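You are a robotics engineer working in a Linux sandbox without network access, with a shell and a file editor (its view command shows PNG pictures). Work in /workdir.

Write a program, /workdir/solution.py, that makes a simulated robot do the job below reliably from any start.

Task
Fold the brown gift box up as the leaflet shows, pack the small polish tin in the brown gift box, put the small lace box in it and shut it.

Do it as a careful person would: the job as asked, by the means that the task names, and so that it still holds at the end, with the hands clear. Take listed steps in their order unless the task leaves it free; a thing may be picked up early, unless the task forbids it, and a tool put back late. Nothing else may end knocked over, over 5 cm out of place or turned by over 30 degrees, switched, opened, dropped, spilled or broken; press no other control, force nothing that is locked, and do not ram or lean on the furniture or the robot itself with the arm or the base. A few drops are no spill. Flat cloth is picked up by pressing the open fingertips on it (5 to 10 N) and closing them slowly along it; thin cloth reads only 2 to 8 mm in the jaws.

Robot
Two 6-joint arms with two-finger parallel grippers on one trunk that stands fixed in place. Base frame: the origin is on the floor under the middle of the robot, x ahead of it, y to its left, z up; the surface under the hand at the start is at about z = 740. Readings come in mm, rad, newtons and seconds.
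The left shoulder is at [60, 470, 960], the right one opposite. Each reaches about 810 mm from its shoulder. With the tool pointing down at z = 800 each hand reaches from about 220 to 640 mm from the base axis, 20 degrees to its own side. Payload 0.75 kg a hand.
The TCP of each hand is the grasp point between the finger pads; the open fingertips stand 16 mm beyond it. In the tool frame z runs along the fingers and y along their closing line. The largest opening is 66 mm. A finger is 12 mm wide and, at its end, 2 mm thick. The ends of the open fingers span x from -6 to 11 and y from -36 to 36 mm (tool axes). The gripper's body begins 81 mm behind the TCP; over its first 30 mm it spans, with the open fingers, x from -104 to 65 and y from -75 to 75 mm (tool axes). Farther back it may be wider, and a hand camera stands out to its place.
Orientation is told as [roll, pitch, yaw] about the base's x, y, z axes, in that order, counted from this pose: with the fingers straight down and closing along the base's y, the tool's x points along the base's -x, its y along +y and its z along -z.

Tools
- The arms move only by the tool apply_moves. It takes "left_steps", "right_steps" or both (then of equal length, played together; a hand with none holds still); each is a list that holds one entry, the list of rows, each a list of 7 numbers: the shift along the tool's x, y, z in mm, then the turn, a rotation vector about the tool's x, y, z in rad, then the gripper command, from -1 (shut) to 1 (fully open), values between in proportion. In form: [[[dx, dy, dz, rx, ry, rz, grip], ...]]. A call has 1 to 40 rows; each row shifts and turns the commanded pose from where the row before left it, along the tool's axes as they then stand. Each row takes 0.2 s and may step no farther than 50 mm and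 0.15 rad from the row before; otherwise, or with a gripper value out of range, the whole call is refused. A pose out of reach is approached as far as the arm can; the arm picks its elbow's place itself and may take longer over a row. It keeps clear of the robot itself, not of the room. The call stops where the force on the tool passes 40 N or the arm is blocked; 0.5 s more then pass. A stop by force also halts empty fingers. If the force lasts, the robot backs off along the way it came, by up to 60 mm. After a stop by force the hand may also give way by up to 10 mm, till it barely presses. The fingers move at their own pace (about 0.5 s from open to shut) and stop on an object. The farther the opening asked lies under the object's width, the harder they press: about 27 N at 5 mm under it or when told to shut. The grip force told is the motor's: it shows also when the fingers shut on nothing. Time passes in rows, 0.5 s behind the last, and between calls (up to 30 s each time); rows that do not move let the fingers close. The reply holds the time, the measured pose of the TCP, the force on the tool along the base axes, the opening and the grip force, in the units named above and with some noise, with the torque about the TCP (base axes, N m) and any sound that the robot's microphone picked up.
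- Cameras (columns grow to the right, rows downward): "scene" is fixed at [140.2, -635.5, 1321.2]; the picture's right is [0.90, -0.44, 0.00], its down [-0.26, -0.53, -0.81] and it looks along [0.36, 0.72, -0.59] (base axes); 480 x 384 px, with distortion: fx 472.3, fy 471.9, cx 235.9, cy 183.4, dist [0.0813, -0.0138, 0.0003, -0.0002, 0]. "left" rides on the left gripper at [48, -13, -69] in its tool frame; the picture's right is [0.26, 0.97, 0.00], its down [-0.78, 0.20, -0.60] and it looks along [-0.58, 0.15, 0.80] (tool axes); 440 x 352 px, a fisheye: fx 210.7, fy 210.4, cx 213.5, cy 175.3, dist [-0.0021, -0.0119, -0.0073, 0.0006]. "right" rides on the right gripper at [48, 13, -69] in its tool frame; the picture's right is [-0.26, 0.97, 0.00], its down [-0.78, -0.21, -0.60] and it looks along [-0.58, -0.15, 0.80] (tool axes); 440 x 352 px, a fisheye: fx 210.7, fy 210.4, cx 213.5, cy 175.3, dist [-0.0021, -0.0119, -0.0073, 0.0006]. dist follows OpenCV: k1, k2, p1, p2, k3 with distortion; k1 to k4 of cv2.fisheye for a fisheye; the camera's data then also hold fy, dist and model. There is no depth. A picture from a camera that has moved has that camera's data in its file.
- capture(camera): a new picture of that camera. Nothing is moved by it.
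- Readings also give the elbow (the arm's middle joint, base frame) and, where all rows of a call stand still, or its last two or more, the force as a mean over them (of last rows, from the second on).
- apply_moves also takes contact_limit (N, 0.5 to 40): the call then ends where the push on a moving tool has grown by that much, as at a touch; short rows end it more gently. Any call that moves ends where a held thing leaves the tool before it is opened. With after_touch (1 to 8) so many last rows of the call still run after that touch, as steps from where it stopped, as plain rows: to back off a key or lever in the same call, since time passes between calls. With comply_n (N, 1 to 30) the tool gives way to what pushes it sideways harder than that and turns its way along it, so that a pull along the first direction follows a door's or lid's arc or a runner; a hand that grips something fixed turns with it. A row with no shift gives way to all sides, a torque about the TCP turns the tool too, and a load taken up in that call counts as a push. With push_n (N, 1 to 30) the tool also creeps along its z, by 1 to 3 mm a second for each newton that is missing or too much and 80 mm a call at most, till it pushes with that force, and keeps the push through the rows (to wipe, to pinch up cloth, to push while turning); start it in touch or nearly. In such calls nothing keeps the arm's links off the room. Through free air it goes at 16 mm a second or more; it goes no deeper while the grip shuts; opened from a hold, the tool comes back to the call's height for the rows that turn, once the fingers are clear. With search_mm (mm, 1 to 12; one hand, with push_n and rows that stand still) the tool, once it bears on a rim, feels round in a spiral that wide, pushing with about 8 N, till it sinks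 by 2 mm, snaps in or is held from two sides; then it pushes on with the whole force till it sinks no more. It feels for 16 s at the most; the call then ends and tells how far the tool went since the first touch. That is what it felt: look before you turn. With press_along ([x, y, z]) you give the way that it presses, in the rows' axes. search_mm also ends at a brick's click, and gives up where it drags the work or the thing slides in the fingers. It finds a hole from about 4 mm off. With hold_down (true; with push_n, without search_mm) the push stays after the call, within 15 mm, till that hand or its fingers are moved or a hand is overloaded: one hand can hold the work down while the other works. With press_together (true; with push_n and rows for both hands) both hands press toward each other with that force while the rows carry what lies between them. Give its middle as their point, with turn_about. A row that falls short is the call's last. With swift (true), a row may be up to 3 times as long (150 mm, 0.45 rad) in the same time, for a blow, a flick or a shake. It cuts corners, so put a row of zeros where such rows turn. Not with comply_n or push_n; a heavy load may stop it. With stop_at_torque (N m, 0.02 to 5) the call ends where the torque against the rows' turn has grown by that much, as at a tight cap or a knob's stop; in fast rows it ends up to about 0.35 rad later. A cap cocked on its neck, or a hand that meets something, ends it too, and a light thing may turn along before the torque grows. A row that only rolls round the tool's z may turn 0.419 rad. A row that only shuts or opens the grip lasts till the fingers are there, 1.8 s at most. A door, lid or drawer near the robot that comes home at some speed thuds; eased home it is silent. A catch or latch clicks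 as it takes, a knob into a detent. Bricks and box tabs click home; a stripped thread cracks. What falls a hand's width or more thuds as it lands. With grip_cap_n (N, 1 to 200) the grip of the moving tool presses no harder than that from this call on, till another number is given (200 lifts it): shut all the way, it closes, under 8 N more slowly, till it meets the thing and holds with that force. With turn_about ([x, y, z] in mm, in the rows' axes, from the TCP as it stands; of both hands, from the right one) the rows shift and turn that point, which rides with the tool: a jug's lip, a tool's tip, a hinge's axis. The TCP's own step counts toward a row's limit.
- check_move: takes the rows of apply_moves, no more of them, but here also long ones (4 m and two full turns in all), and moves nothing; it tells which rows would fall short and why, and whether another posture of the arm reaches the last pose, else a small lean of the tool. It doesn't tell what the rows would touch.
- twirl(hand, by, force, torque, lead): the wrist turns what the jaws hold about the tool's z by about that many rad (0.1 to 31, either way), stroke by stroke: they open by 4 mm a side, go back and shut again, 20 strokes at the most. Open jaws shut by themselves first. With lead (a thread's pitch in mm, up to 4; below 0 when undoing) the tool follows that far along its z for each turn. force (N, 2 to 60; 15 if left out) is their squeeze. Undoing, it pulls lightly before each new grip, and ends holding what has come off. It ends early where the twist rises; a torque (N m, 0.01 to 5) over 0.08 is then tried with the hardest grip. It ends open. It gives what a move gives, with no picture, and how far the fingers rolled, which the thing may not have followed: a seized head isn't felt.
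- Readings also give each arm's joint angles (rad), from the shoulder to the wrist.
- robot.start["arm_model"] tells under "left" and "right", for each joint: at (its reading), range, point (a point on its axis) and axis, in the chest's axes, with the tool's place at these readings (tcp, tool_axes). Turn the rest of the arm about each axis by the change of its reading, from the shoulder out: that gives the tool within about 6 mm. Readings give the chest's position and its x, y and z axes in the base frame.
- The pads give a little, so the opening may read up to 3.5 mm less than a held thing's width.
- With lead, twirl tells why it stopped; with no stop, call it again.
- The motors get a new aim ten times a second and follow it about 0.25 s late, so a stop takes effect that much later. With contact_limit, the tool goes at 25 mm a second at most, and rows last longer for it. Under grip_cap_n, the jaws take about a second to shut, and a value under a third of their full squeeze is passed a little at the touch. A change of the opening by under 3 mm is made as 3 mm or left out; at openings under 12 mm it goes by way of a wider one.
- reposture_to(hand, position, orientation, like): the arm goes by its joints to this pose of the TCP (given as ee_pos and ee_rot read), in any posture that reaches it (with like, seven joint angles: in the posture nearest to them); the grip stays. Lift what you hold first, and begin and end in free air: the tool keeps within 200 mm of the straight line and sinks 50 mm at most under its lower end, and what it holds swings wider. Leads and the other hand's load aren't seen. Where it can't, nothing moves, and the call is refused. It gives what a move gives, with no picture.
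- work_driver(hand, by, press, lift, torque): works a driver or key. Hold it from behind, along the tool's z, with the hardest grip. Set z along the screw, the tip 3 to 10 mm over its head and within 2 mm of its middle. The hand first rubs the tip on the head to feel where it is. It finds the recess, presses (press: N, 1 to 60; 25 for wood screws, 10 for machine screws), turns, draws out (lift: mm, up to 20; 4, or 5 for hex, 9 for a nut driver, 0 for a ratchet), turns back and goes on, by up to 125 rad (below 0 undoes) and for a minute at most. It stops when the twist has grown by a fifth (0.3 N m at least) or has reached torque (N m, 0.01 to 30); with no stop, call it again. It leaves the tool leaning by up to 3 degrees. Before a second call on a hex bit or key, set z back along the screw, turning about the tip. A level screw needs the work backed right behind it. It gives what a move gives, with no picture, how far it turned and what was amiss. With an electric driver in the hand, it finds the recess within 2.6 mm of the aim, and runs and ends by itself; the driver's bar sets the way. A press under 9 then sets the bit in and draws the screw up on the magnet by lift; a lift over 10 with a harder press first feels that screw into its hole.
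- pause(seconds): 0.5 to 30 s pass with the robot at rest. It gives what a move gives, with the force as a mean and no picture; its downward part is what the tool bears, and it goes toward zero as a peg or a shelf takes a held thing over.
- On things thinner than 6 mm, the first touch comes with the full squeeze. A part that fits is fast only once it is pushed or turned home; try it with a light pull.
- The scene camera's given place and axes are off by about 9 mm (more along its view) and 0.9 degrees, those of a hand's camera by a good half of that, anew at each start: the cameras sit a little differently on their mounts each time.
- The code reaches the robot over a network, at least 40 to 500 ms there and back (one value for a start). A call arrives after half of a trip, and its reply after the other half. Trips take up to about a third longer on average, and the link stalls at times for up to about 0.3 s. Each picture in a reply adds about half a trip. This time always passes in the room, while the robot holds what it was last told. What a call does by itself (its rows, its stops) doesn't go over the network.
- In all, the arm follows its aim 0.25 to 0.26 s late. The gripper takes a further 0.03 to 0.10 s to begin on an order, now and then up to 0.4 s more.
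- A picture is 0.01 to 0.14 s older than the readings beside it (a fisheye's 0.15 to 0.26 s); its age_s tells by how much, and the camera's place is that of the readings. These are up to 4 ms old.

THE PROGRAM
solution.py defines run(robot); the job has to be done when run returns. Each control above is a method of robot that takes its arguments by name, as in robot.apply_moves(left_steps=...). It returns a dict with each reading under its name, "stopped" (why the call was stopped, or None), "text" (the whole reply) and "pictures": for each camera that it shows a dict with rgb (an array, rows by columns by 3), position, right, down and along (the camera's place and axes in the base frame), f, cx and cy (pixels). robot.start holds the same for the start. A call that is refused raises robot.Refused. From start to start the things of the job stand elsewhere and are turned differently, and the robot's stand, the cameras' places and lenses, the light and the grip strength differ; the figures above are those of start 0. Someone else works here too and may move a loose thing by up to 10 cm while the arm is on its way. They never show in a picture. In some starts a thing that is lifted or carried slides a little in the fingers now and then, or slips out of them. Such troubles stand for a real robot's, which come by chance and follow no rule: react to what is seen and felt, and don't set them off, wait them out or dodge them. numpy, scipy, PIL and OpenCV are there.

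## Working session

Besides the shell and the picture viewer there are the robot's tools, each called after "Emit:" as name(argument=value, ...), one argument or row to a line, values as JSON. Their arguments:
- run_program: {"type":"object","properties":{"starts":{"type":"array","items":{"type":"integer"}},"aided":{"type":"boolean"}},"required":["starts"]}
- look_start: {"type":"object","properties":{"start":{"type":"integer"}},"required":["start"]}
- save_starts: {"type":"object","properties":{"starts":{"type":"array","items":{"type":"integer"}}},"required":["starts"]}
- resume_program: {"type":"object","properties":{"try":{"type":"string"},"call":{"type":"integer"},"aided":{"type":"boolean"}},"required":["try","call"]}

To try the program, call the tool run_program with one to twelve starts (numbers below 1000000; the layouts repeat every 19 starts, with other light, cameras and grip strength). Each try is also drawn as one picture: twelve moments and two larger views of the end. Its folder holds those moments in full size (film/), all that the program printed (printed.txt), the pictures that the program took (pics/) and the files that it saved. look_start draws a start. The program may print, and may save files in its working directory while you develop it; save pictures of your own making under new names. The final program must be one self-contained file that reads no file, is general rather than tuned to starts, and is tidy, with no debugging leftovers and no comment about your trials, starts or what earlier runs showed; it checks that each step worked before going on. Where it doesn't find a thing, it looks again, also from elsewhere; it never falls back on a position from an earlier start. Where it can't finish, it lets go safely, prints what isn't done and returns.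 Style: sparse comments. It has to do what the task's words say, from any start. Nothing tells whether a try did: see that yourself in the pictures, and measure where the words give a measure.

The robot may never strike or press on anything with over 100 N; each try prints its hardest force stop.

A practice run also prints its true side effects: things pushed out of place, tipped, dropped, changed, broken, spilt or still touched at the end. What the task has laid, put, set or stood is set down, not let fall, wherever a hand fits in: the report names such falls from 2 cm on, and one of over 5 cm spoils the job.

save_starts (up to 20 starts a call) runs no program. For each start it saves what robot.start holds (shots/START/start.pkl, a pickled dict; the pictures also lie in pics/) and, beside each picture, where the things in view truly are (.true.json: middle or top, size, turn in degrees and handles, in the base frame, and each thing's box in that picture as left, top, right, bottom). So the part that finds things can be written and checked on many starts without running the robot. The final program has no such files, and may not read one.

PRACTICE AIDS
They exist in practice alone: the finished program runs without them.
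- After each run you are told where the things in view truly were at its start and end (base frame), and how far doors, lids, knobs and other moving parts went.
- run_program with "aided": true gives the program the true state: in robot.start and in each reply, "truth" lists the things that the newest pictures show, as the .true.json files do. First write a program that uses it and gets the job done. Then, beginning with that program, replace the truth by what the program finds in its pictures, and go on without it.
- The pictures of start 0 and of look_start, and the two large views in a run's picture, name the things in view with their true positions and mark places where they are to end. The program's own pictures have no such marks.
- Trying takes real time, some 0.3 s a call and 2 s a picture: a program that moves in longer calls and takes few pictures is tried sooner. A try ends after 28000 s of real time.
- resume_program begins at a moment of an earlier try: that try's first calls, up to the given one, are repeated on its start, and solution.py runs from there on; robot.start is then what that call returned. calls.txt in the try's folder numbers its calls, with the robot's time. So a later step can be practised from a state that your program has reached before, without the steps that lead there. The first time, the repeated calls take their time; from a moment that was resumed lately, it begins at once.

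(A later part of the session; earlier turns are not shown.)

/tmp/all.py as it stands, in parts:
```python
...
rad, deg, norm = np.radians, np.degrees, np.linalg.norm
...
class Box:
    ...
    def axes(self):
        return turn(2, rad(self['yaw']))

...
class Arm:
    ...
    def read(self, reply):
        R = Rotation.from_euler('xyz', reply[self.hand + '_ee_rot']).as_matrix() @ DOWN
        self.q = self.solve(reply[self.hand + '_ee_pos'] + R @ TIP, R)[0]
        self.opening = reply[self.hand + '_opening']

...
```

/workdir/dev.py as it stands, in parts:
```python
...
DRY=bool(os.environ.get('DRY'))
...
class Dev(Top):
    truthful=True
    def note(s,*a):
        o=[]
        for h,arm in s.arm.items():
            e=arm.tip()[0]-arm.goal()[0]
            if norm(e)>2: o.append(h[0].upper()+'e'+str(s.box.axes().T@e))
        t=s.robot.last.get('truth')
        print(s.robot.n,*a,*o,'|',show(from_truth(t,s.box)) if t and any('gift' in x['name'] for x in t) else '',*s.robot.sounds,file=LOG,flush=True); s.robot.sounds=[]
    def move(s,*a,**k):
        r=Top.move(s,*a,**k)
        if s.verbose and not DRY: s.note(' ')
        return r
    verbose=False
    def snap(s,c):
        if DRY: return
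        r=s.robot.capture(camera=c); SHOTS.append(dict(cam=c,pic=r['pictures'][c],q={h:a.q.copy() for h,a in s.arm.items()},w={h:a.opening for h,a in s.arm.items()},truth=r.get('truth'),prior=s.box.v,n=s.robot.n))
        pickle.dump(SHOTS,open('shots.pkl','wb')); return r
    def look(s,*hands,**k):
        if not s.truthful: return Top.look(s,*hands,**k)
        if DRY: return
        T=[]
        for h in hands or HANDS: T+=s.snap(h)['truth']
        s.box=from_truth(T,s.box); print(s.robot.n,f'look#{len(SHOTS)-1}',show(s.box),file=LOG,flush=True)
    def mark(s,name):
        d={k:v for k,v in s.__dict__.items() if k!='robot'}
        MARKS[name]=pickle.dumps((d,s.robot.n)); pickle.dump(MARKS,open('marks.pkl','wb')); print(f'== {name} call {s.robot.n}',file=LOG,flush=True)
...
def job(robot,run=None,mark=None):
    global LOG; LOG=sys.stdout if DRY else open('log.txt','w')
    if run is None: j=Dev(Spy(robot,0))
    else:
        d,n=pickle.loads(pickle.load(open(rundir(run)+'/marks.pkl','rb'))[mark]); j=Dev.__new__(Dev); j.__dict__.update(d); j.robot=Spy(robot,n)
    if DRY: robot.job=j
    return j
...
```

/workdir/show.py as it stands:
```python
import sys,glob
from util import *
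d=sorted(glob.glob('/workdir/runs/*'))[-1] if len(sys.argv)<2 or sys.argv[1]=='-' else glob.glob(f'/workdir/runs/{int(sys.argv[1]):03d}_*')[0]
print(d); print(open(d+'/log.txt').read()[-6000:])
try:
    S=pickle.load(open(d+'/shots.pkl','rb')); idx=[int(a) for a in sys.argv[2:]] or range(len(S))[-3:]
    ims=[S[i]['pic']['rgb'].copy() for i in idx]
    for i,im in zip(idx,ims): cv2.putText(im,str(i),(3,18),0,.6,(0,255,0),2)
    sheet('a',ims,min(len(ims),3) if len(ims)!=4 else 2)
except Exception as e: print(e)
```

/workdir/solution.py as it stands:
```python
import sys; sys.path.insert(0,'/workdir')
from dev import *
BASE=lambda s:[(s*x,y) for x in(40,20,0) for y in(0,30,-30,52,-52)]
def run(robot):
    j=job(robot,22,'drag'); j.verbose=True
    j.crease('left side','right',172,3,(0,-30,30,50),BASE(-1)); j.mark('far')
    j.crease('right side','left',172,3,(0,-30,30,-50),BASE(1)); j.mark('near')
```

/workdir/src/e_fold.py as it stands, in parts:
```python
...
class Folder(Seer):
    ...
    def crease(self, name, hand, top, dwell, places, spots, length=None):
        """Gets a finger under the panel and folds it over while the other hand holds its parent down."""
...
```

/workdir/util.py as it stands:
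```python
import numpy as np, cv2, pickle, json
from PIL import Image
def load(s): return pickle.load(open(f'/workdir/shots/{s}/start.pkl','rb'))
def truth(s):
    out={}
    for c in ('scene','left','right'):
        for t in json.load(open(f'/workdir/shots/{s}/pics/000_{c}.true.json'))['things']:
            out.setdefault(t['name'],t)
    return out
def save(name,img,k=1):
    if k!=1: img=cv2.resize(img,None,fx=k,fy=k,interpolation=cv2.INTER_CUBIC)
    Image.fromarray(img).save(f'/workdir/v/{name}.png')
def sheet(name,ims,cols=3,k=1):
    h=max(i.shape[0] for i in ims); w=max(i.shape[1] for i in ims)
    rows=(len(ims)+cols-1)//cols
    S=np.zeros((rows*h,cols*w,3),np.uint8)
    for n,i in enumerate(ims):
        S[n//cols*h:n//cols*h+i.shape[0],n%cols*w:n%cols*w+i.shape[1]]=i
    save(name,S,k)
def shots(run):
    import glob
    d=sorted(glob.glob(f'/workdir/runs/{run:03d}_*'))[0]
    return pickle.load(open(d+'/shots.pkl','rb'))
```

```bash
cd /workdir && cat src/c_move.py src/d_see.py src/e_fold.py
```

```text
def to(p=None, R=None, width=None, force=None):
    """A waypoint of the fingertips' middle; what is left out stays as it is."""
    return p, R, width, force


def hover(p, R):
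    return p + 50 * UP - 50 * R[..., 2]


def clearance(centres, blocks, balls=None, slack=SLACK):
    d = np.minimum(distance_to(blocks, centres), centres[..., 2] - TABLE) + slack
    if balls is not None:
        points = balls.reshape(-1, 3).astype(np.float32)
        radii = np.resize(RADII, len(points)).astype(np.float32)
        flat = centres.reshape(-1, 3).astype(np.float32)
        near = [np.sqrt(np.maximum((c * c).sum(1)[:, None] - 2 * c @ points.T + (points * points).sum(1), 0)) - radii
                for c in np.array_split(flat, 1 + len(flat) // 4000)]
        d = np.minimum(d, np.concatenate([n.min(1) for n in near]).reshape(d.shape) - 4)
    return (d - RADII).min(-1)


class Mover:
    def __init__(self, robot):
        self.robot = robot
        self.arm = {h: Arm(robot.start, h) for h in HANDS}
        self.fixtures = [PLATFORM]

    def heard(self, reply):
        for arm in self.arm.values():
            arm.read(reply)
        return reply

    def send(self, rows, **options):
        for i in range(0, max(map(len, rows.values())), 40):
            steps = {h + '_steps': [r[i:i + 40]] for h, r in rows.items()}
            reply = self.heard(self.robot.apply_moves(**steps, **options))
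            if reply['stopped'] or 'out of reach' in reply['text']:
                for h in rows:
                    self.arm[h].settle()
                raise Trouble('move cut short: ' + str(reply['stopped'] or 'out of reach'))
        return reply

    def move(self, paths, step=20., rest=0, exact=False, **options):
        """Straight lines through each hand's waypoints; step is the length of a row."""
        paths = {h: w if isinstance(w, list) else [w] for h, w in paths.items()}
        now = {h: (*self.arm[h].goal(), self.arm[h].width, self.arm[h].force) for h in paths}
        dense = {h: [] for h in paths}
        for i in range(max(map(len, paths.values()))):
            then = {h: [a if b is None else np.array(b, float) for a, b in zip(now[h], w[min(i, len(w) - 1)])]
                    for h, w in paths.items()}
            n = int(np.ceil(max(max(norm(then[h][0] - now[h][0]) / step, norm(then[h][3] - now[h][3]) / 4, 1e-3,
                                    norm(to_vec(now[h][1].T @ then[h][1])) / min(.1, step / 100),
                                    abs(then[h][2] - now[h][2]) / (2 * step)) for h in paths)))
            for h in paths:
                (p0, R0, w0, f0), (p1, R1, w1, f1) = now[h], then[h]
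                spin = to_vec(R0.T @ R1)
                for t in np.arange(1, n + 1) / n:
                    q, spare = self.arm[h].solve(p0 + (p1 - p0) * t, R0 @ from_vec(spin * t))[:2]
                    if spare < -8:
                        raise Trouble(f'out of the {h} arm\'s reach')
                    dense[h].append((q - self.arm[h].offset, w0 + (w1 - w0) * t, f0 + (f1 - f0) * t))
            now = then
        reply = self.send({h: [self.arm[h].row(*d) for d in way + way[-1:] * rest] for h, way in dense.items()}, **options)
        if exact:
            self.trim(paths)
        return reply

    def trim(self, hands):
        """In free air: takes out what the tips are off."""
        for _ in range(2):
            rows = {}
            for h in hands:
                arm = self.arm[h]
                if norm(arm.tip()[0] - arm.goal()[0]) > 1.2:
                    q, arm.wanted = arm.wanted, arm.learn()
                    rows[h] = [arm.row(q, arm.width, arm.force)]
            if rows:
                self.send(rows)

    def pause(self, seconds):
        self.heard(self.robot.pause(seconds=seconds))

    def balls_of(self, hand):
        arm = self.arm[hand]
        return arm.balls(*arm.goal(), arm.width)

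    def choose(self, hand, ways, Rs, width, liking, blocks, balls=None):
        """Of the ways (each with its tool axes), the one with most reach and room to spare."""
        arm = self.arm[hand]
        spare = arm.solve(ways, Rs[:, None])[1].min(1)
        cost = liking + 3 * np.exp(-np.maximum(spare, 0) / 12)
        order = [i for i in np.argsort(cost) if spare[i] > 0]
        best, least = None, np.inf
        for first in range(0, len(order), 100):
            some = np.array(order[first:first + 100])
            if cost[some[0]] >= least:
                break
            room = clearance(arm.balls(ways[some], Rs[some, None], width), blocks + self.fixtures, balls).min(1)
            total = np.where(room > 0, cost[some] + 4 * np.exp(-np.maximum(room, 0) / 7), np.inf)
            if total.min() < least:
                best, least = some[total.argmin()], total.min()
        if best is None:
            raise Trouble(f'no clear pose for the {hand} hand')
        return best, least

    def travel(self, hand, p, R, width, blocks):
        """By the joints from one pose in free air to another, over the top if need be."""
        arm = self.arm[hand]
        ends = [arm.goal(), (p, R)]
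        other, best = self.balls_of(OTHER[hand]), None
        for lift, back in ((0, 0), (40, 0), (80, 20), (40, 80), (140, 50), (100, 150), (200, 150), (40, 220)):
            between = [(a + lift * UP + back * unit((arm.shoulder - a) * [1, 1, 0]), A) for a, A in ends]
            solved = [arm.solve(*pose) for pose in [ends[0], *between, ends[1]]]
            if min(s[1] for s in solved[1:]) < -8:
                continue
            way = []
            for (a, *_), (b, *_) in zip(solved, solved[1:]):
                n = int(np.ceil(max(abs(b - a)[:3].max() / .06, abs(b - a)[3:].sum() / .13)))
                way += [a + (b - a) * (i + 1) / n for i in range(n)]
            way = way or [solved[-1][0]]
            poses = [np.array(x) for x in zip(*map(arm.pose, way))]
            room = clearance(arm.balls(*poses, max(width, arm.width)), blocks + self.fixtures, other, 0).min()
            if best is None or room > best[0] + 3:
                best = room, way
            if room > 12:
                break
        if best is None or best[0] < -6:
            raise Trouble(f'no clear way for the {hand} hand')
        self.send({hand: [arm.row(q - arm.offset, width, np.zeros(3)) for q in best[1]]})

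    def anchor(self, hand):
        """Ties the command to a known pose again; the hand is in free air."""
        arm = self.arm[hand]
        p, R = arm.pose(arm.wanted - arm.trailing(arm.wanted))
        angles = Rotation.from_matrix(R @ DOWN).as_euler('xyz')
        self.heard(self.robot.reposture_to(hand=hand, position=list(map(float, p - R @ TIP)),
                                           orientation=list(map(float, angles))))
        arm.sent = p, R


class Seer(Mover):
    def note(self, *words):
        pass


PRESS = 12.
STANCES = grid(range(-180, 180, 20), (5, 15, 25, 35, 45), range(-180, 180, 45))


def family(name):
    """A panel with all that hang on it."""
    return [name] + [k for child in CREASES if PANELS[child][0] == name for k in family(child)]


class Folder(Seer):
    def crease_frame(self, name):
        """Axes along the crease, outward and up, and its middle on the table."""
        _, at, axes, _ = PANELS[name]
        return self.box.axes() @ axes, self.box.at(at)

    def home(self, *hands):
        for hand in hands:
            arm = self.arm[hand]
            centre = self.box.at([0, 30, 0])
            away = unit((arm.shoulder - centre) * [1, 1, 0])
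            p = centre + away * 190 + 190 * UP
            self.travel(hand, p, aim(deg(np.arctan2(-away[1], -away[0])), 0), WIDE, self.box.blocks())

    def rise(self, *hands):
        paths = {}
        for hand in hands:
            p, R = self.arm[hand].goal()
            paths[hand] = [to(force=np.zeros(3)), to(p + 50 * UP), to(hover(p, R))]
        self.move(paths, 12)

    def plan_press(self, hand, spots, blocks, balls):
        """Where and how the shut fingers can press one of the spots."""
        Rs = aim(STANCES[:, 0], STANCES[:, 1], 0, STANCES[:, 2])
        liking = np.tile(STANCES[:, 1] / 60, len(spots)) + np.repeat(np.arange(len(spots)) * .05, len(Rs))
        low = 5 * abs(Rs[:, 2, 0]) + 2 * abs(Rs[:, 2, 1])
        p = (np.array(spots)[:, None] + low[:, None] * UP).reshape(-1, 3)
        Rs = np.tile(Rs, (len(spots), 1, 1))
        i, cost = self.choose(hand, np.stack([p, p + 50 * UP, hover(p, Rs)], 1), Rs, 0., liking, blocks, balls)
        return p[i], Rs[i], cost

    def press(self, hand, p, R, force=PRESS, slow=14):
        self.travel(hand, hover(p, R), R, 0., self.box.blocks())
        self.move({hand: [to(p + 50 * UP), to(p + slow * UP)]}, 15)
        self.move({hand: [to(p), to(force=-force * UP)]}, 5, rest=1)

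    def scoops(self, name, tilts, places):
        """Tool axes with one pad facing the crease, and that finger's tip from the tips' middle at full width."""
        axes, _ = self.crease_frame(name)
        c = grid((-25, 0, 25), tilts, range(-45, 46, 15), (-90, 90), places)
        Rs = axes @ aim(c[:, 0] - 90, c[:, 1], c[:, 2], c[:, 3])
        finger = Rs[:, :, 1] * np.sign(Rs[:, :, 1] @ axes[:, 1])[:, None]
        return c, Rs, finger

    @staticmethod
    def under(length, angle, tilt):
        """Where the tip is, outward and up from the crease, with the panel on it at this angle."""
        t, ramp = rad(angle), rad(85 - tilt)
        slope = np.maximum(t, ramp)
        out = length * np.cos(t) - 12 * np.cos(slope) + CARD / 2 * np.sin(t)
        return out, np.maximum(1, length * np.sin(t) - 12 * np.sin(slope) + CARD / 2 * (1 - np.cos(t)))

    def plan_crease(self, name, hand, top, raised, places, spots, length=None):
        """The folding hand's tool axes and path, and the holding hand's pose."""
        length = length or length_of(name)
        axes, origin = self.crease_frame(name)
        parent, at, local, _ = PANELS[name]
        flat = self.flat_under(name)
        c, Rs, finger = self.scoops(name, (20, 28, 36, 44), places)
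        drop = 5 * abs(Rs[:, 2, 0])

        def middle(out, up, width=WIDE):
            return origin + np.stack([c[:, 4], out + 0 * drop, up + drop], -1) @ axes.T - finger * width / 2

        edge = raised.on(name, at + np.c_[c[:, 4], c[:, 4] * 0 + length_of(name), c[:, 4] * 0] @ local.T)
        edge = (edge - origin) @ axes
        gap = -finger[:, 2] * WIDE
        entry = np.maximum(edge[:, 2] - np.maximum(gap / 2, 13), 1)
        inward = np.minimum(9, (edge[:, 2] - entry) * np.tan(rad(c[:, 1] + 5)) + 1)
        outside = middle(edge[:, 1] + 14, entry)
        way = [hover(outside, Rs), outside + 50 * UP, outside, middle(edge[:, 1] - inward, entry)]
        angles = np.linspace(20, top, int(top / 10))
        widths = np.interp(angles, (70, 130), (WIDE, 24))
        arc = np.stack([middle(*self.under(length, t, c[:, 1]), w) for t, w in zip(angles, widths)], 1)
        liking = abs(c[:, 0]) / 50 + abs(c[:, 1] - 32) / 40 + abs(c[:, 2]) / 90 + np.maximum(0, 22 - edge[:, 2]) / 6
        liking += np.where(gap < 19, 9, 0)
        blocks = flat.blocks(family(name)) + raised.blocks(family(name) + ['base', parent])
        ways = np.concatenate([np.stack(way, 1), arc[:, ::-3]], 1)
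        i, cost = self.choose(hand, ways, Rs, np.r_[[WIDE] * 4, widths[::-3]], liking, blocks)
        swept = self.arm[hand].balls(arc[i, ::-2], Rs[i], widths[::-2])
        blocks = flat.blocks([parent]) + [b for t in (60, 100, 140, top) if t <= top
                                          for b in flat.but({name: t}).blocks(set(PANELS) - set(family(name)))]
        hold = self.plan_press(OTHER[hand], self.box.at([(*s, CARD) for s in spots]), blocks, swept)
        return dict(R=Rs[i], way=[w[i] for w in way], arc=list(zip(arc[i], widths, angles)), hold=hold[:2], cost=cost + hold[2],
                    seat=middle(*self.under(length, 12, c[:, 1]))[i], choice=c[i])

    def flat_under(self, name):
        """The box as it stands while the panel's parent is pressed to the table."""
        if PANELS[name][0] == 'lid':
            return self.box.but({'rock': max(self.box['lid'] - 6, 0), 'lid': max(self.box['lid'] - 6, 0)})
        return self.box.but({'rock': 0})

    def crease(self, name, hand, top, dwell, places, spots, length=None):
        """Gets a finger under the panel and folds it over while the other hand holds its parent down."""
        other, rest = OTHER[hand], self.box
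        rocking = PANELS[name][0] == 'base' and self.box[name] < 18
        raised = self.flat_under('lid flap') if rocking else self.box
        plan = self.plan_crease(name, hand, top, raised, places, spots, length)
        if rocking:
            balls = self.arm[hand].balls(np.array(plan['way']), plan['R'], WIDE)
            lid = self.box.at([(x, y, CARD) for y in (165, 145, 190) for x in (0, 35, -35, 65, -65)])
            p, R, _ = self.plan_press(other, lid, raised.blocks(['lid']), balls)
            self.press(other, p, R, 4, 40)
            self.box = raised
            self.look(hand)
            rest = self.box.but({'rock': 0, 'lid': rest['lid']})
            plan = self.plan_crease(name, hand, top, self.box, places, spots, length)
        self.note(name, plan['choice'], round(plan['cost'], 1), self.box.axes().T @ (plan['hold'][0] - self.box.at([0, 0, 0])))
        way, R = plan['way'], plan['R']
        self.travel(hand, way[0], R, WIDE, self.box.blocks())
        self.move({hand: [to(way[1]), to(way[2])]}, 12, exact=True)
        self.move({hand: to(way[3])}, 6)
        if rocking:
            p, R = self.arm[other].goal()
            self.move({other: [to(force=np.zeros(3)), to(p + 50 * UP), to(hover(p, R))], hand: [to(), to(plan['seat'])]}, 6)
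        elif self.box[name] < 18:
            self.move({hand: to(plan['seat'])}, 6)
        self.box = rest
        self.press(other, *plan['hold'], slow=35)
        self.box = self.flat_under(name)
        axes, _ = self.crease_frame(name)
        ahead = [(p, w, rad(t)) for p, w, t in plan['arc'] if t > self.box[name] - 10]
        for k in range(0, len(ahead), 3):
            self.move({hand: [to(p, None, w, 2 * axes @ [0, -np.sin(t), np.cos(t)]) for p, w, t in ahead[k:k + 3]]}, 7)
        self.note('top')
        if dwell:
            self.pause(dwell)
        stays = max(.55 * top - 4, self.box[name])
        back = [to(p, None, w, np.zeros(3)) for p, w, t in plan['arc'] if t > stays - 30][::-1]
        self.move({hand: back + [to(back[-1][0] + 6 * axes[:, 1])]}, 9)
        self.rise(hand)
        self.rise(other)
        self.box = rest.but({name: stays})
        self.home(hand, other)
        self.look()

    def raise_lid(self):
        """Lifts the lid by friction on its edge till its crease keeps an angle."""
        axes, origin = self.crease_frame('lid')
        c, Rs, finger = self.scoops('lid', (12, 18), (0, 25, -25, 45, -45))
        drop = 5 * abs(Rs[:, 2, 0])
        reach = length_of('lid') + length_of('lid flap')

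        def middle(radius, t):
            at = np.stack([c[:, 4], radius * np.cos(t) + 0 * drop, radius * np.sin(t) + drop], -1)
            return origin + at @ axes.T - finger * WIDE / 2

        angles = rad([0, 5, 10, 20, 30, 40, 48, 55])
        outside = middle(reach + 9, 0)
        ways = np.stack([hover(outside, Rs), outside + 15 * UP, outside] + [middle(reach - .5, t) for t in angles]
                        + [middle(reach + 30, angles[-1])], 1)
        liking = abs(c[:, 0]) / 20 + abs(c[:, 2]) / 15 + abs(c[:, 4]) / 100
        i, _ = self.choose('right', ways, Rs, WIDE, liking, [])
        blocks = self.box.but({'lid': 60}).blocks(['back wall', 'base'])
        spots = self.box.at([(x, 88, CARD) for x in (0, 30, -30, 60)])
        p, R, _ = self.plan_press('left', spots, blocks, self.arm['right'].balls(ways[i, 2:], Rs[i], WIDE))
        self.note('lid', c[i])
        self.press('left', p, R, 10)
        self.travel('right', ways[i, 0], Rs[i], WIDE, self.box.blocks())
        self.move({'right': to(ways[i, 1])}, exact=True)
        self.move({'right': to(ways[i, 2])}, 5)
        self.move({'right': to(ways[i, 3], force=-5 * axes[:, 1] - UP)}, 3, rest=1)
        self.move({'right': [to(p, force=-5 * axes @ [0, np.cos(t), np.sin(t)]) for p, t in zip(ways[i, 4:], angles[1:])]}, 7)
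        self.note('top')
        self.move({'right': [to(force=np.zeros(3)), to(ways[i, -1])]}, 10)
        self.rise('left')
        self.box = self.box.but({'lid': 20})
        self.home('right', 'left')
        self.look()

    def drag(self, x, y, yaw):
        """Takes the lid's flap by its faces and slides the blank to a new place."""
        goal = self.box.but({'x': x, 'y': y, 'yaw': yaw})
        axes, _ = self.crease_frame('lid flap')
        c, Rs, _ = self.scoops('lid flap', (44, 52), (0, 25, -25, 45, -45))
        p = self.box.on('lid flap', np.c_[c[:, 4], c[:, 4] * 0 + 260, c[:, 4] * 0])
        lifted = p + 25 * UP - 12 * axes[:, 1]
        spin = goal.axes() @ self.box.axes().T
        end = (lifted - self.box.at([0, 0, 0])) @ spin.T + goal.at([0, 0, 0])
        liking = abs(c[:, 0]) / 15 + abs(c[:, 2]) / 40 + abs(c[:, 4]) / 100
        arm = self.arm['right']
        there = np.minimum(arm.solve(end, spin @ Rs)[1], clearance(arm.balls(end, spin @ Rs, 40.), self.fixtures))
        liking += np.where(there > 5, 0, 50)
        i, cost = self.choose('right', np.stack([hover(p, Rs) - 30 * UP, p, lifted], 1), Rs, 40., liking, [])
        self.note('drag', c[i], cost)
        self.travel('right', hover(p[i], Rs[i]) - 30 * UP, Rs[i], 44., self.box.blocks())
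        self.move({'right': to(p[i])}, 10)
        self.move({'right': to(lifted[i], width=0)}, 5, rest=3)
        self.move({'right': to(end[i], spin @ Rs[i])}, 6, rest=1)
        self.note('there')
        p, R = arm.goal()
        self.move({'right': [to(p - 25 * UP + 12 * goal.axes()[:, 1], width=30)]}, 5)
        p, R = arm.goal()
        self.move({'right': [to(p - 45 * R[:, 2], width=44), to(hover(p, R) - 20 * R[:, 2])]}, 10)
        self.box = goal
        self.home('right', 'left')
        self.look()
```

Emit:
resume_program(
  try="022_start0",
  call=32,
  aided=true,
)

```text
start 0: the program ran to its end; ended at 214 s after 53 calls; force stops 0; side effects: none; picture: runs/023_start0/film.png
truly, at the start (base frame, mm): brown gift box middle [395.0, 29.0, 741.0], turned 175.0 degrees; small polish tin middle [316.0, 283.0, 749.0], turned -86.0 degrees; brown gift box inside top [395.0, 28.0, 743.0], turned 175.0 degrees; small lace box middle [538.0, 285.0, 749.0], turned -131.0 degrees; shoe cream jar middle [378.0, 455.0, 766.0], turned -85.0 degrees; shoe cream jar middle [463.0, 455.0, 766.0], turned -100.0 degrees; brown gift box right back ear middle [277.0, -50.0, 741.0], turned to 0.0 degrees (shut 90.0, open 0.0); brown gift box right side middle [285.0, 40.0, 741.0], turned to 0.0 degrees (shut 90.0, open 0.0); shoe cream jar middle [548.0, 455.0, 766.0], turned -70.0 degrees; brown gift box back wall middle [387.0, -61.0, 741.0], turned to -0.0 degrees (shut 90.0, open 0.0); brown gift box right lid wing middle [279.0, -140.0, 741.0], turned to 0.0 degrees (shut 90.0, open 0.0); foot rest middle [403.0, 540.0, 753.0], turned 0.0 degrees; brown gift box lid middle [379.0, -146.0, 741.0], turned to -0.0 degrees (shut 90.0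, open 0.0); brown gift box right front ear middle [293.0, 132.0, 741.0], turned to -0.0 degrees (shut 90.0, open 0.0); brown gift box inner wall middle [408.0, 174.0, 741.0], turned to -0.0 degrees (shut 90.0, open 0.0); thumb nut middle [528.0, 540.0, 747.0], turned 0.0 degrees
truly, at the end (base frame, mm): brown gift box middle [421.0, -26.0, 742.0], turned 153.0 degrees; small polish tin middle [316.0, 283.0, 749.0], turned -86.0 degrees; brown gift box inside top [420.0, -28.0, 743.0], turned 153.0 degrees; small lace box middle [538.0, 285.0, 749.0], turned -131.0 degrees; brown gift box lid flap middle [307.0, -251.0, 781.0], turned to 6.0 degrees (shut 90.0, open 0.0); brown gift box right front ear middle [367.0, 98.0, 766.0], turned to -37.7 degrees (shut 90.0, open 0.0); brown gift box lid middle [342.0, -182.0, 758.0], turned to 15.3 degrees (shut 90.0, open 0.0); brown gift box right lid wing middle [252.0, -139.0, 759.0], turned to 0.1 degrees (shut 90.0, open 0.0); brown gift box right side middle [344.0, 13.0, 766.0], turned to 90.3 degrees (shut 90.0, open 0.0); brown gift box right back ear middle [291.0, -55.0, 766.0], turned to -37.7 degrees (shut 90.0, open 0.0); brown gift box left lid wing middle [430.0, -229.0, 759.0], turned to 0.0 degrees (shut 90.0, open 0.0); brown gift box back wall middle [380.0, -107.0, 741.0], turned to -0.0 degrees (shut 90.0, open 0.0); brown gift box front wall middle [462.0, 55.0, 742.0], turned to 0.1 degrees (shut 90.0, open 0.0); brown gift box wall top middle [474.0, 79.0, 742.0], turned to 0.0 degrees (shut 90.0, open 0.0); brown gift box inner wall middle [486.0, 103.0, 742.0], turned to 0.0 degrees (shut 90.0, open 0.0); brown gift box left back ear middle [478.0, -157.0, 743.0], turned to 1.0 degrees (shut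 90.0, open 0.0)
truly, parts that move: brown gift box right back ear turns from 90 (shut) to 0 (open) degrees: 0 at the start, -72.4 to 0 on the way, -37.7 at the end; brown gift box right side turns from 90 (shut) to 0 (open) degrees: 0 at the start, 0 to 159.1 on the way, 90.3 at the end; brown gift box back wall turns from 90 (shut) to 0 (open) degrees: -0 at the start, -1.8 to 0.1 on the way, -0 at the end; brown gift box right lid wing turns from 90 (shut) to 0 (open) degrees: 0 at the start, 0 to 0.1 on the way, 0.1 at the end; brown gift box lid turns from 90 (shut) to 0 (open) degrees: -0 at the start, -0 to 52.2 on the way, 15.3 at the end; brown gift box right front ear turns from 90 (shut) to 0 (open) degrees: -0 at the start, -72.5 to 0.2 on the way, -37.7 at the end; brown gift box inner wall turns from 90 (shut) to 0 (open) degrees: -0 at the start, -0 to -0 on the way, 0 at the end; brown gift box front wall turns from 90 (shut) to 0 (open) degrees: -0 at the start, -0 to 0.2 on the way, 0.1 at the end
```

```bash
cd /workdir && python3 show.py - 0 1 2 3 4 5
```

```text
/workdir/runs/023_start0
34   Le[ 1.7 -1.3  0.4] | x=429.6 y=-25.9 yaw=151.3 lid=20 lf=6
35   Le[ 2.6 -0.6 -0.4] | x=430.5 y=-26.2 yaw=150.8 z=2 rock=10 bw=-2 lid=12 lf=6
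36 look#0 x=430.5 y=-26.2 yaw=150.8 z=2 rock=10 bw=-2 lid=12 lf=6
36 left side [-25.  28. -30. -90.   0.] 2.4 [-20.  -52.    4.9] Le[ 2.6 -0.6 -0.4] | x=430.5 y=-26.2 yaw=150.8 z=2 rock=10 bw=-2 lid=12 lf=6
40   Le[ 2.8 -0.7 -0.4] | x=430.5 y=-26.3 yaw=150.8 z=2 rock=10 bw=-2 lid=12 lf=6
41   Le[ 3.  -0.6 -0.5] Re[-11.2  -0.3   8.4] | x=430.1 y=-26.0 yaw=150.9 z=1 rock=13 bw=-2 lid=15 lf=6
42   Re[-1.3 -0.5  2.5] | x=422.1 y=-22.6 yaw=153.0 lid=14 lf=6
44   Le[ 4.7 -3.1 -2.1] Re[-1.9 -0.5  2.1] | x=422.1 y=-22.6 yaw=153.0 lid=14 lf=6
45   Le[ 2.8 -1.1 -1.6] Re[-2.3 -0.5  2. ] | x=421.1 y=-21.7 yaw=153.0 lid=15 lf=6
46   Le[ 3.2 -1.1 -1.6] Re[ 2.6 -1.4  4. ] | x=420.9 y=-21.4 yaw=153.0 lid=15 lf=6
47   Le[ 3.3 -1.2 -1.6] Re[ 5.  -0.9  1.9] | x=420.9 y=-21.2 yaw=153.1 lid=15 lf=6
48   Le[ 3.4 -1.3 -1.6] Re[ 6.2 -0.8  0.9] | x=420.9 y=-21.1 yaw=153.0 lid=15 lf=6
49   Le[ 3.5 -1.3 -1.6] Re[ 5.7  1.3 -1.5] | x=420.7 y=-21.1 yaw=153.1 lid=15 lf=6
50   Le[ 3.4 -1.3 -1.5] Re[ 3.9  0.9 -2.5] | x=420.7 y=-21.1 yaw=153.1 lid=15 lf=6
51   Le[ 3.6 -1.4 -1.5] Re[ 1.3  1.7 -2.9] | x=420.6 y=-21.0 yaw=153.1 lid=15 lf=6
51 top Le[ 3.6 -1.4 -1.5] Re[ 1.3  1.7 -2.9] | x=420.6 y=-21.0 yaw=153.1 lid=15 lf=6
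53   Le[ 4.  -1.4 -1.5] Re[-0.3  2.4 -0.4] | x=420.1 y=-20.9 yaw=153.0 lid=15 lf=6
54   Le[ 4.1 -1.5 -1.5] Re[-1.1  1.2  1.9] | x=420.1 y=-20.8 yaw=153.0 lid=15 lf=6
55   Re[-1.2  2.   2. ] | x=420.1 y=-21.0 yaw=153.0 lid=15 lf=6
59 look#2 x=420.1 y=-21.2 yaw=153.0 lid=15 lf=6 ls=-359
== far call 59
61   Le[ 3.  -0.7  1.9] Re[1.4 0.1 2.3] | x=420.0 y=-21.1 yaw=153.0 lid=15 lf=6
62   Le[ 3.  -0.7  2.1] | x=419.8 y=-21.3 yaw=153.0 rock=10 bw=-2 lid=12 lf=6
63 look#3 x=419.8 y=-21.3 yaw=153.0 rock=10 bw=-2 lid=12 lf=6
63 right side [  0.  28.   0. -90.   0.] 1.5 [ 0.  30.   4.9] Le[ 3.  -0.7  2.1] | x=419.8 y=-21.3 yaw=153.0 rock=10 bw=-2 lid=12 lf=6
66   | x=419.9 y=-21.3 yaw=153.0 rock=10 bw=-2 lid=12 lf=6 ls=2
67   Le[ 2.3 -0.9 -0.7] | x=419.9 y=-21.3 yaw=153.0 rock=10 bw=-2 lid=12 lf=6 ls=2
68   | x=420.1 y=-22.2 yaw=153.4 z=5 roll=-2 bw=-2 lid=14 lf=6
70   Re[-0.1 -0.1  2.1] | x=420.2 y=-22.2 yaw=153.5 z=5 roll=-2 bw=-2 lid=14 lf=6
71   Re[-0.3  2.  -1.5] | x=419.9 y=-24.6 yaw=153.0 lid=15 lf=6 rs=11
72   Le[ 3.6 -0.1 -3.5] Re[-0.5  2.2 -1.5] | x=420.0 y=-24.8 yaw=153.0 lid=15 lf=6 rs=32
73   Le[ 2.1  0.1 -2.4] Re[-0.6  2.2 -1.5] | x=420.0 y=-25.0 yaw=152.9 lid=15 lf=6 rs=60
74   Re[-0.8  2.3 -1.5] | x=420.1 y=-25.0 yaw=152.9 lid=15 lf=6 rs=91
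75   Re[-0.8  2.3 -1.5] | x=420.2 y=-25.1 yaw=153.0 lid=15 lf=6 rs=121
76   Le[-0.6  0.1  5.8] Re[-1.6  2.8 -1.7] | x=420.5 y=-25.6 yaw=153.1 lid=15 lf=6 rs=142 rfe=-12 rbe=-12
77   Le[-0.6  0.7 13.1] Re[-2.5  3.1 -1.8] | x=421.2 y=-26.3 yaw=153.0 lid=15 lf=6 rs=149 rfe=-33 rbe=-33
77 top Le[-0.6  0.7 13.1] Re[-2.5  3.1 -1.8] | x=421.2 y=-26.3 yaw=153.0 lid=15 lf=6 rs=149 rfe=-33 rbe=-33
79   Re[-2.3  3.1 -1.5] | x=421.2 y=-26.5 yaw=153.0 lid=15 lf=6 rs=90 rfe=-38 rbe=-38
80   Re[-2.3  3.1 -1.5] | x=421.2 y=-26.6 yaw=153.0 lid=15 lf=6 rs=90 rfe=-38 rbe=-38
81   | x=420.8 y=-26.4 yaw=153.1 lid=15 lf=6 rs=90 rfe=-38 rbe=-38
85 look#5 x=420.8 y=-26.4 yaw=153.1 lid=15 lf=6 rs=90 rfe=-38 rbe=-38
== near call 85
```

View /workdir/runs/023_start0/film.png

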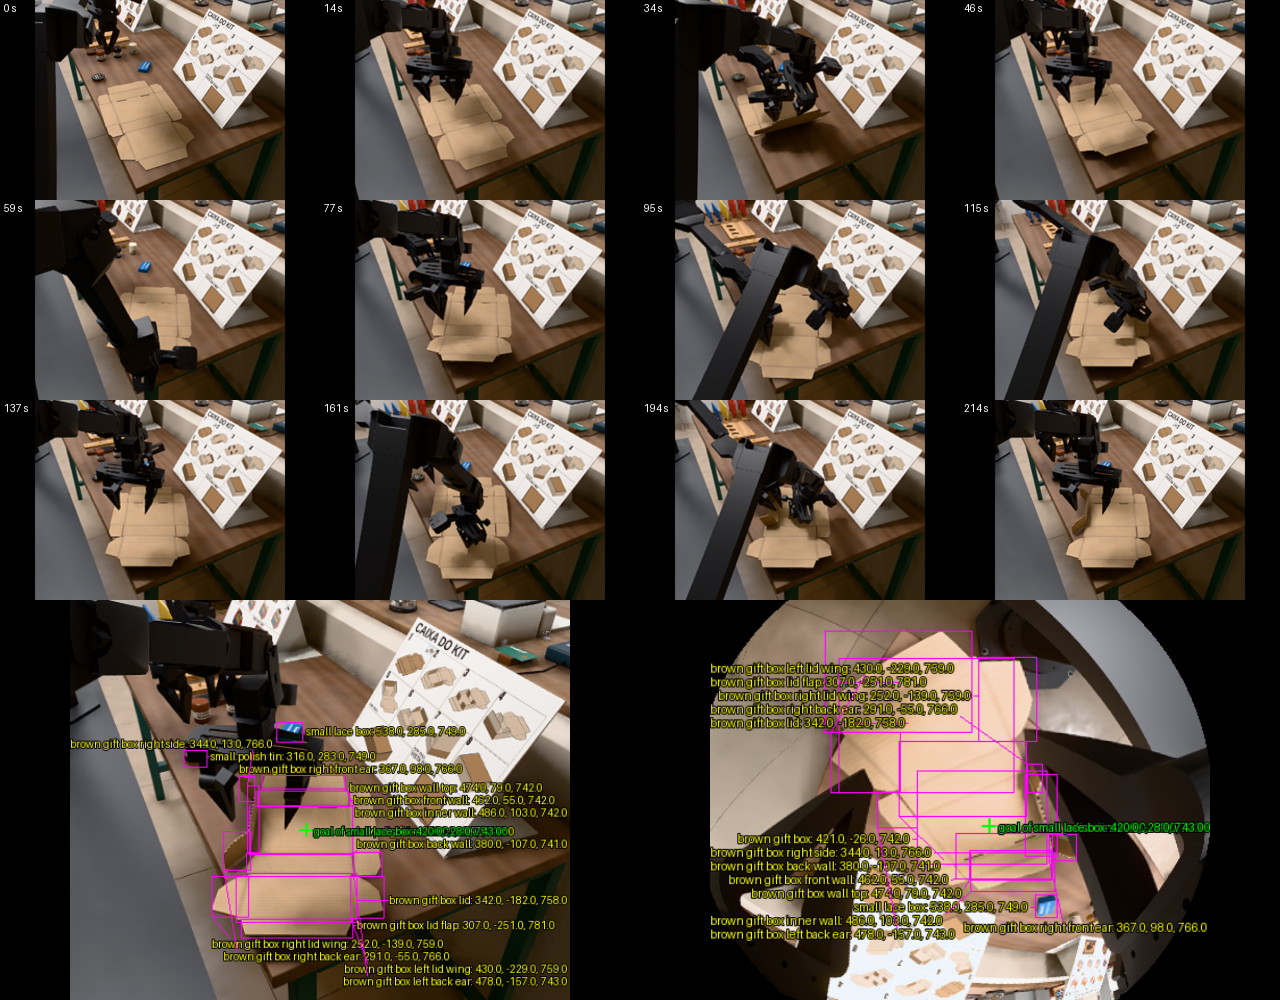

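```bash
cd /workdir
sed -n 36,44p runs/023_start0/calls.txt | cut -c1-260; cat dry.py; cat cam.py; cat flat.py; cat util.py
```

```text
36 82.1 s capture
37 89.3 s apply_moves
38 92.0 s apply_moves
39 93.0 s apply_moves
40 93.9 s apply_moves
41 95.5 s apply_moves
42 100.0 s apply_moves
43 102.4 s apply_moves
44 104.3 s apply_moves
"""kinematic dry run of solution.py: python3 dry.py [start]"""
import sys,os,runpy,time
os.environ['DRY']='1'
from util import load
import dev; from dev import *
class Mock:
    def __init__(s,n): s.start=load(n); s.job=None
    def reply(s,**k):
        r=dict(s.start); r['text']=''; r['stopped']=None
        for h,a in s.job.arm.items():
            p,R=a.pose(a.wanted); r[h+'_ee_pos']=p-R@TIP; r[h+'_ee_rot']=Rotation.from_matrix(R@DOWN).as_euler('xyz'); r[h+'_opening']=max(a.width,2)
        return r
    apply_moves=pause=capture=reposture_to=reply
os.makedirs('/tmp/dry',exist_ok=True); os.chdir('/tmp/dry'); t=time.time()
runpy.run_path('/workdir/solution.py')['run'](Mock(int(sys.argv[1]) if len(sys.argv)>1 else 0)); print('dry ok',round(time.time()-t,1),'s')
import numpy as np, cv2
from scipy.spatial.transform import Rotation as Rot
def campose(pic):
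    M=np.column_stack([pic['right'],pic['down'],pic['along']]); u,_,vt=np.linalg.svd(M)
    return u@vt,np.array(pic['position'],float)
def proj_c(pic,q):
    d=pic['dist']; z=q[...,2]
    if pic['model']=='fisheye':
        r=np.hypot(q[...,0],q[...,1])+1e-9; t=np.arctan2(r,z); t2=t*t
        s=t*(1+t2*(d[0]+t2*(d[1]+t2*(d[2]+t2*d[3]))))/r
        x,y=q[...,0]*s,q[...,1]*s
    else:
        z=np.maximum(z,1); x,y=q[...,0]/z,q[...,1]/z; r2=np.minimum(x*x+y*y,2); k=1+r2*(d[0]+r2*(d[1]+r2*d[4]))
        x,y=x*k+2*d[2]*x*y+d[3]*(r2+2*x*x),y*k+d[2]*(r2+2*y*y)+2*d[3]*x*y
    return np.stack([pic['cx']+pic['f']*x,pic['cy']+pic['fy']*y],-1)
def proj(pic,P,pose=None):
    R,p=pose or campose(pic); return proj_c(pic,(np.asarray(P,float)-p)@R)
def warp(pic,P,pose=None):
    uv=proj(pic,P,pose).astype(np.float32); return cv2.remap(pic['rgb'],uv[...,0],uv[...,1],cv2.INTER_CUBIC)
def Rz(a): return np.array([[np.cos(a),-np.sin(a),0],[np.sin(a),np.cos(a),0],[0,0,1]])
import numpy as np, cv2
from cam import *; from kin import rod, rlog
from scipy.ndimage import map_coordinates
T=2.8
HALF=[(0,277),(66,277),(77,237.3),(82,237.3),(82.5,229.5),(121.5,215),(121.5,164),(111,142),(100,129),(88,121),None,
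 (89.5,118),(122,118),(132.5,99.5),(132.5,63),(134.3,63),(134.3,-63),(132.5,-63),(132.5,-105),(123,-123),(89.5,-123),None,
 (82.5,-123),(80,-167),(65,-167),(63,-171),(32,-171),(30,-167),(0,-167),None,
 (30,-58.5),(30,-62.5),(65,-62.5),(65,-58.5),(30,-58.5)]
def samples(half=HALF,step=3.):
    P=[];N=[];E=[]
    for sg in(1,-1):
        for i,(a,b) in enumerate(zip(half,half[1:])):
            if a is None or b is None: continue
            a,b=np.array(a,float),np.array(b,float); L=np.linalg.norm(b-a)
            if L<9: continue
            d=(b-a)/L; n=np.array([-d[1],d[0]])
            for t in np.linspace(3,L-3,max(2,int(L/step))):
                P.append(np.r_[(a+d*t)*[sg,1],T]); N.append(np.r_[n*[sg,1],0]); E.append(i)
    return np.array(P),np.array(N),np.array(E)
SP,SN,SE=samples()
def prep(pic):
    g=pic['rgb'].astype(np.float32); v=cv2.GaussianBlur(g[...,1]*0.6+g[...,0]*0.4,(0,0),0.7)
    dark=(cv2.GaussianBlur(g.max(2),(0,0),1)<48).astype(np.uint8)
    dark=cv2.morphologyEx(dark,cv2.MORPH_OPEN,np.ones((5,5),np.uint8))
    return v,cv2.dilate(dark,np.ones((7,7),np.uint8))>0
def measure(pic,v,bad,pose,L,P=SP,N=SN):
    u=proj(pic,P,pose); t=proj(pic,P+np.cross([0,0,1],N),pose)-u; o=proj(pic,P+N,pose)-u
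    n=np.stack([-t[:,1],t[:,0]],1); n/=np.linalg.norm(n,axis=1)[:,None]; n*=np.sign((n*o).sum(1))[:,None]
    s=np.arange(-L-1,L+1.01,.5); Q=u[:,None]+n[:,None]*s[None,:,None]
    I=map_coordinates(v,[Q[...,1],Q[...,0]],order=1,mode='nearest')
    B=map_coordinates(bad.astype(np.uint8),[Q[...,1],Q[...,0]],order=0,cval=1)>0
    G=(I[:,:-4]-I[:,4:])/(I[:,:-4]+20); G[B[:,2:-2]]=0; s=s[2:-2]
    k=np.argmax(G*np.exp(-.5*(s/L)**2),1); i=np.arange(len(k)); kk=np.clip(k,1,len(s)-2)
    a,b,c=G[i,kk-1],G[i,kk],G[i,kk+1]
    d=s[kk]+.5*np.clip(.5*(a-c)/np.minimum(a-2*b+c,-1e-6),-1,1)
    front=((P-pose[1])@pose[0])[:,2]>0
    ok=(b>0.06)&(k==kk)&~B[:,B.shape[1]//2]&front&(a>0)&(c>0)
    return u,n,d,ok,G
def bump(pose,x): return rod(x[3:])@pose[0],pose[1]+x[:3]
def fit(pic,pose):
    v,bad=prep(pic); best=None
    for L in(25,18,12,8,5,3,2,2):
        u,n,d,ok,_=measure(pic,v,bad,pose,L); tgt=u+n*d[:,None]; x=np.zeros(6); p0=pose
        for it in range(4):
            u=proj(pic,SP,pose); r=((tgt-u)*n).sum(1)
            Jm=np.stack([((proj(pic,SP,bump(pose,np.eye(6)[j]*e))-u)*n).sum(1)/e for j,e in enumerate([.1]*3+[1e-4]*3)],1)
            w=ok/(1+(r/(L*.25))**2)**(2 if L<6 else 1)
            Hs=Jm.T@(Jm*w[:,None]); dx=np.linalg.solve(Hs+np.diag([.01]*3+[100]*3)*(L if L>4 else .01),Jm.T@(w*r)); pose=bump(pose,dx)
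    return pose,r,ok,np.linalg.inv(Hs+1e-6*np.eye(6))
def draw(pic,pose,ok=None):
    im=pic['rgb'].copy()
    for i,u in enumerate(proj(pic,SP,pose)): cv2.circle(im,(int(round(u[0])),int(round(u[1]))),0,(0,255,0) if ok is None or ok[i] else (255,0,0))
    return im
import numpy as np, cv2, pickle, json
from PIL import Image
def load(s): return pickle.load(open(f'/workdir/shots/{s}/start.pkl','rb'))
def truth(s):
    out={}
    for c in ('scene','left','right'):
        for t in json.load(open(f'/workdir/shots/{s}/pics/000_{c}.true.json'))['things']:
            out.setdefault(t['name'],t)
    return out
def save(name,img,k=1):
    if k!=1: img=cv2.resize(img,None,fx=k,fy=k,interpolation=cv2.INTER_CUBIC)
    Image.fromarray(img).save(f'/workdir/v/{name}.png')
def sheet(name,ims,cols=3,k=1):
    h=max(i.shape[0] for i in ims); w=max(i.shape[1] for i in ims)
    rows=(len(ims)+cols-1)//cols
    S=np.zeros((rows*h,cols*w,3),np.uint8)
    for n,i in enumerate(ims):
        S[n//cols*h:n//cols*h+i.shape[0],n%cols*w:n%cols*w+i.shape[1]]=i
    save(name,S,k)
def shots(run):
    import glob
    d=sorted(glob.glob(f'/workdir/runs/{run:03d}_*'))[0]
    return pickle.load(open(d+'/shots.pkl','rb'))
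```

```bash
cd /workdir && python3 - <<'E'
s=open('dev.py').read()
s=s.replace("""            if norm(e)>2: o.append(h[0].upper()+'e'+str(s.box.axes().T@e))
""","""            if norm(e)>2: o.append(h[0].upper()+'e'+str(s.box.axes().T@e))
            if norm(e)>8: o.append('dq'+str(((arm.q-arm.wanted)*1000).round().astype(int))+str(arm.sense).replace(' ',''))
""")
s=s.replace("""        if s.verbose and not DRY: s.note(' ')
""","""        if s.verbose and not DRY: s.note(' ')
        for c in s.snaps.pop(s.robot.n,()): s.snap(c); s.robot.n-=1
""").replace("    verbose=False\n","    verbose=False; snaps={}\n")
open('dev.py','w').write(s)
E
cat > solution.py <<'E'
import sys; sys.path.insert(0,'/workdir')
from dev import *
BASE=lambda s:[(s*x,y) for x in(40,20,0) for y in(0,30,-30,52,-52)]
def run(robot):
    j=job(robot,22,'drag'); j.verbose=True; j.snaps={40:('scene','right'),41:('scene','right'),42:('scene','right')}
    def stop(*a,**k): raise SystemExit
    p=j.press; n=[0]
    def press(*a,**k):
        n[0]+=1
        if n[0]==2: raise Trouble
        p(*a,**k)
    j.press=press
    try: j.crease('left side','right',172,3,(0,-30,30,50),BASE(-1))
    except Trouble: pass
E
python3 dry.py | tail -3
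```

```text
35 left side [  0.  20. -30.  90.  30.] 1.9 [-20.  -30.    4.9] | 
dry ok 0.5 s
```

Emit:
resume_program(
  try="022_start0",
  call=32,
  aided=true,
)

```text
start 0: the program ran to its end; ended at 102 s after 16 calls; force stops 0; side effects: none; picture: runs/024_start0/film.png
truly, at the start (base frame, mm): brown gift box middle [395.0, 29.0, 741.0], turned 175.0 degrees; small polish tin middle [316.0, 283.0, 749.0], turned -86.0 degrees; brown gift box inside top [395.0, 28.0, 743.0], turned 175.0 degrees; small lace box middle [538.0, 285.0, 749.0], turned -131.0 degrees; shoe cream jar middle [378.0, 455.0, 766.0], turned -85.0 degrees; shoe cream jar middle [463.0, 455.0, 766.0], turned -100.0 degrees; brown gift box right back ear middle [277.0, -50.0, 741.0], turned to 0.0 degrees (shut 90.0, open 0.0); brown gift box right side middle [285.0, 40.0, 741.0], turned to 0.0 degrees (shut 90.0, open 0.0); shoe cream jar middle [548.0, 455.0, 766.0], turned -70.0 degrees; brown gift box back wall middle [387.0, -61.0, 741.0], turned to -0.0 degrees (shut 90.0, open 0.0); brown gift box right lid wing middle [279.0, -140.0, 741.0], turned to 0.0 degrees (shut 90.0, open 0.0); foot rest middle [403.0, 540.0, 753.0], turned 0.0 degrees; brown gift box lid middle [379.0, -146.0, 741.0], turned to -0.0 degrees (shut 90.0, open 0.0); brown gift box right front ear middle [293.0, 132.0, 741.0], turned to -0.0 degrees (shut 90.0, open 0.0); brown gift box inner wall middle [408.0, 174.0, 741.0], turned to -0.0 degrees (shut 90.0, open 0.0); thumb nut middle [528.0, 540.0, 747.0], turned 0.0 degrees
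truly, at the end (base frame, mm): brown gift box middle [420.0, -23.0, 742.0], turned 153.0 degrees; small polish tin middle [316.0, 283.0, 749.0], turned -86.0 degrees; brown gift box inside top [419.0, -24.0, 743.0], turned 153.0 degrees; small lace box middle [538.0, 285.0, 749.0], turned -131.0 degrees; brown gift box left side middle [518.0, -73.0, 742.0], turned to -0.0 degrees (shut 90.0, open 0.0); brown gift box left back ear middle [478.0, -153.0, 742.0], turned to 0.0 degrees (shut 90.0, open 0.0); brown gift box left front ear middle [560.0, 10.0, 742.0], turned to 0.2 degrees (shut 90.0, open 0.0); brown gift box right lid wing middle [251.0, -136.0, 758.0], turned to 0.1 degrees (shut 90.0, open 0.0); brown gift box right back ear middle [280.0, -53.0, 742.0], turned to 0.0 degrees (shut 90.0, open 0.0); brown gift box lid middle [341.0, -178.0, 757.0], turned to 14.6 degrees (shut 90.0, open 0.0); brown gift box back wall middle [379.0, -104.0, 742.0], turned to -0.0 degrees (shut 90.0, open 0.0); brown gift box front wall middle [461.0, 58.0, 742.0], turned to 0.2 degrees (shut 90.0, open 0.0); brown gift box lid flap middle [306.0, -248.0, 779.0], turned to 6.0 degrees (shut 90.0, open 0.0); brown gift box wall top middle [473.0, 83.0, 742.0], turned to 0.0 degrees (shut 90.0, open 0.0); brown gift box left lid wing middle [429.0, -226.0, 758.0], turned to 0.0 degrees (shut 90.0, open 0.0); brown gift box right side middle [321.0, 27.0, 742.0], turned to 0.0 degrees (shut 90.0, open 0.0)
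truly, parts that move: brown gift box right back ear turns from 90 (shut) to 0 (open) degrees: 0 at the start, 0 to 0 on the way, 0 at the end; brown gift box right side turns from 90 (shut) to 0 (open) degrees: 0 at the start, 0 to 0 on the way, 0 at the end; brown gift box back wall turns from 90 (shut) to 0 (open) degrees: -0 at the start, -1.7 to -0 on the way, -0 at the end; brown gift box right lid wing turns from 90 (shut) to 0 (open) degrees: 0 at the start, 0 to 0.1 on the way, 0.1 at the end; brown gift box lid turns from 90 (shut) to 0 (open) degrees: -0 at the start, -0 to 20.4 on the way, 14.6 at the end; brown gift box right front ear turns from 90 (shut) to 0 (open) degrees: -0 at the start, -0 to 0.1 on the way, 0.1 at the end; brown gift box inner wall turns from 90 (shut) to 0 (open) degrees: -0 at the start, -0 to -0 on the way, -0 at the end; brown gift box lid flap turns from 90 (shut) to 0 (open) degrees: 6.1 at the start, 6 to 6.1 on the way, 6 at the end
```

```bash
cd /workdir && python3 show.py - 1 3 5 2 4 6 | tail -5
```

```text
36 left side [-25.  28. -30. -90.   0.] 2.4 [-20.  -52.    4.9] Le[ 2.6 -0.2 -0.7] | x=429.8 y=-26.3 yaw=151.0 rock=10 bw=-2 lid=12 lf=6
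40   Le[ 2.6 -0.4 -0.5] Re[-0.9 -1.6  3.3] | x=429.7 y=-26.2 yaw=151.0 rock=10 bw=-2 lid=12 lf=6
41   Le[ 2.9 -0.2 -0.5] Re[-11.   -0.5   8. ] dq[ 14 -11  -3  -4  -8  14][110110] | x=429.3 y=-25.8 yaw=151.1 rock=13 bw=-2 lid=15 lf=6
42   | x=419.6 y=-22.6 yaw=153.2 lid=15 lf=6
```

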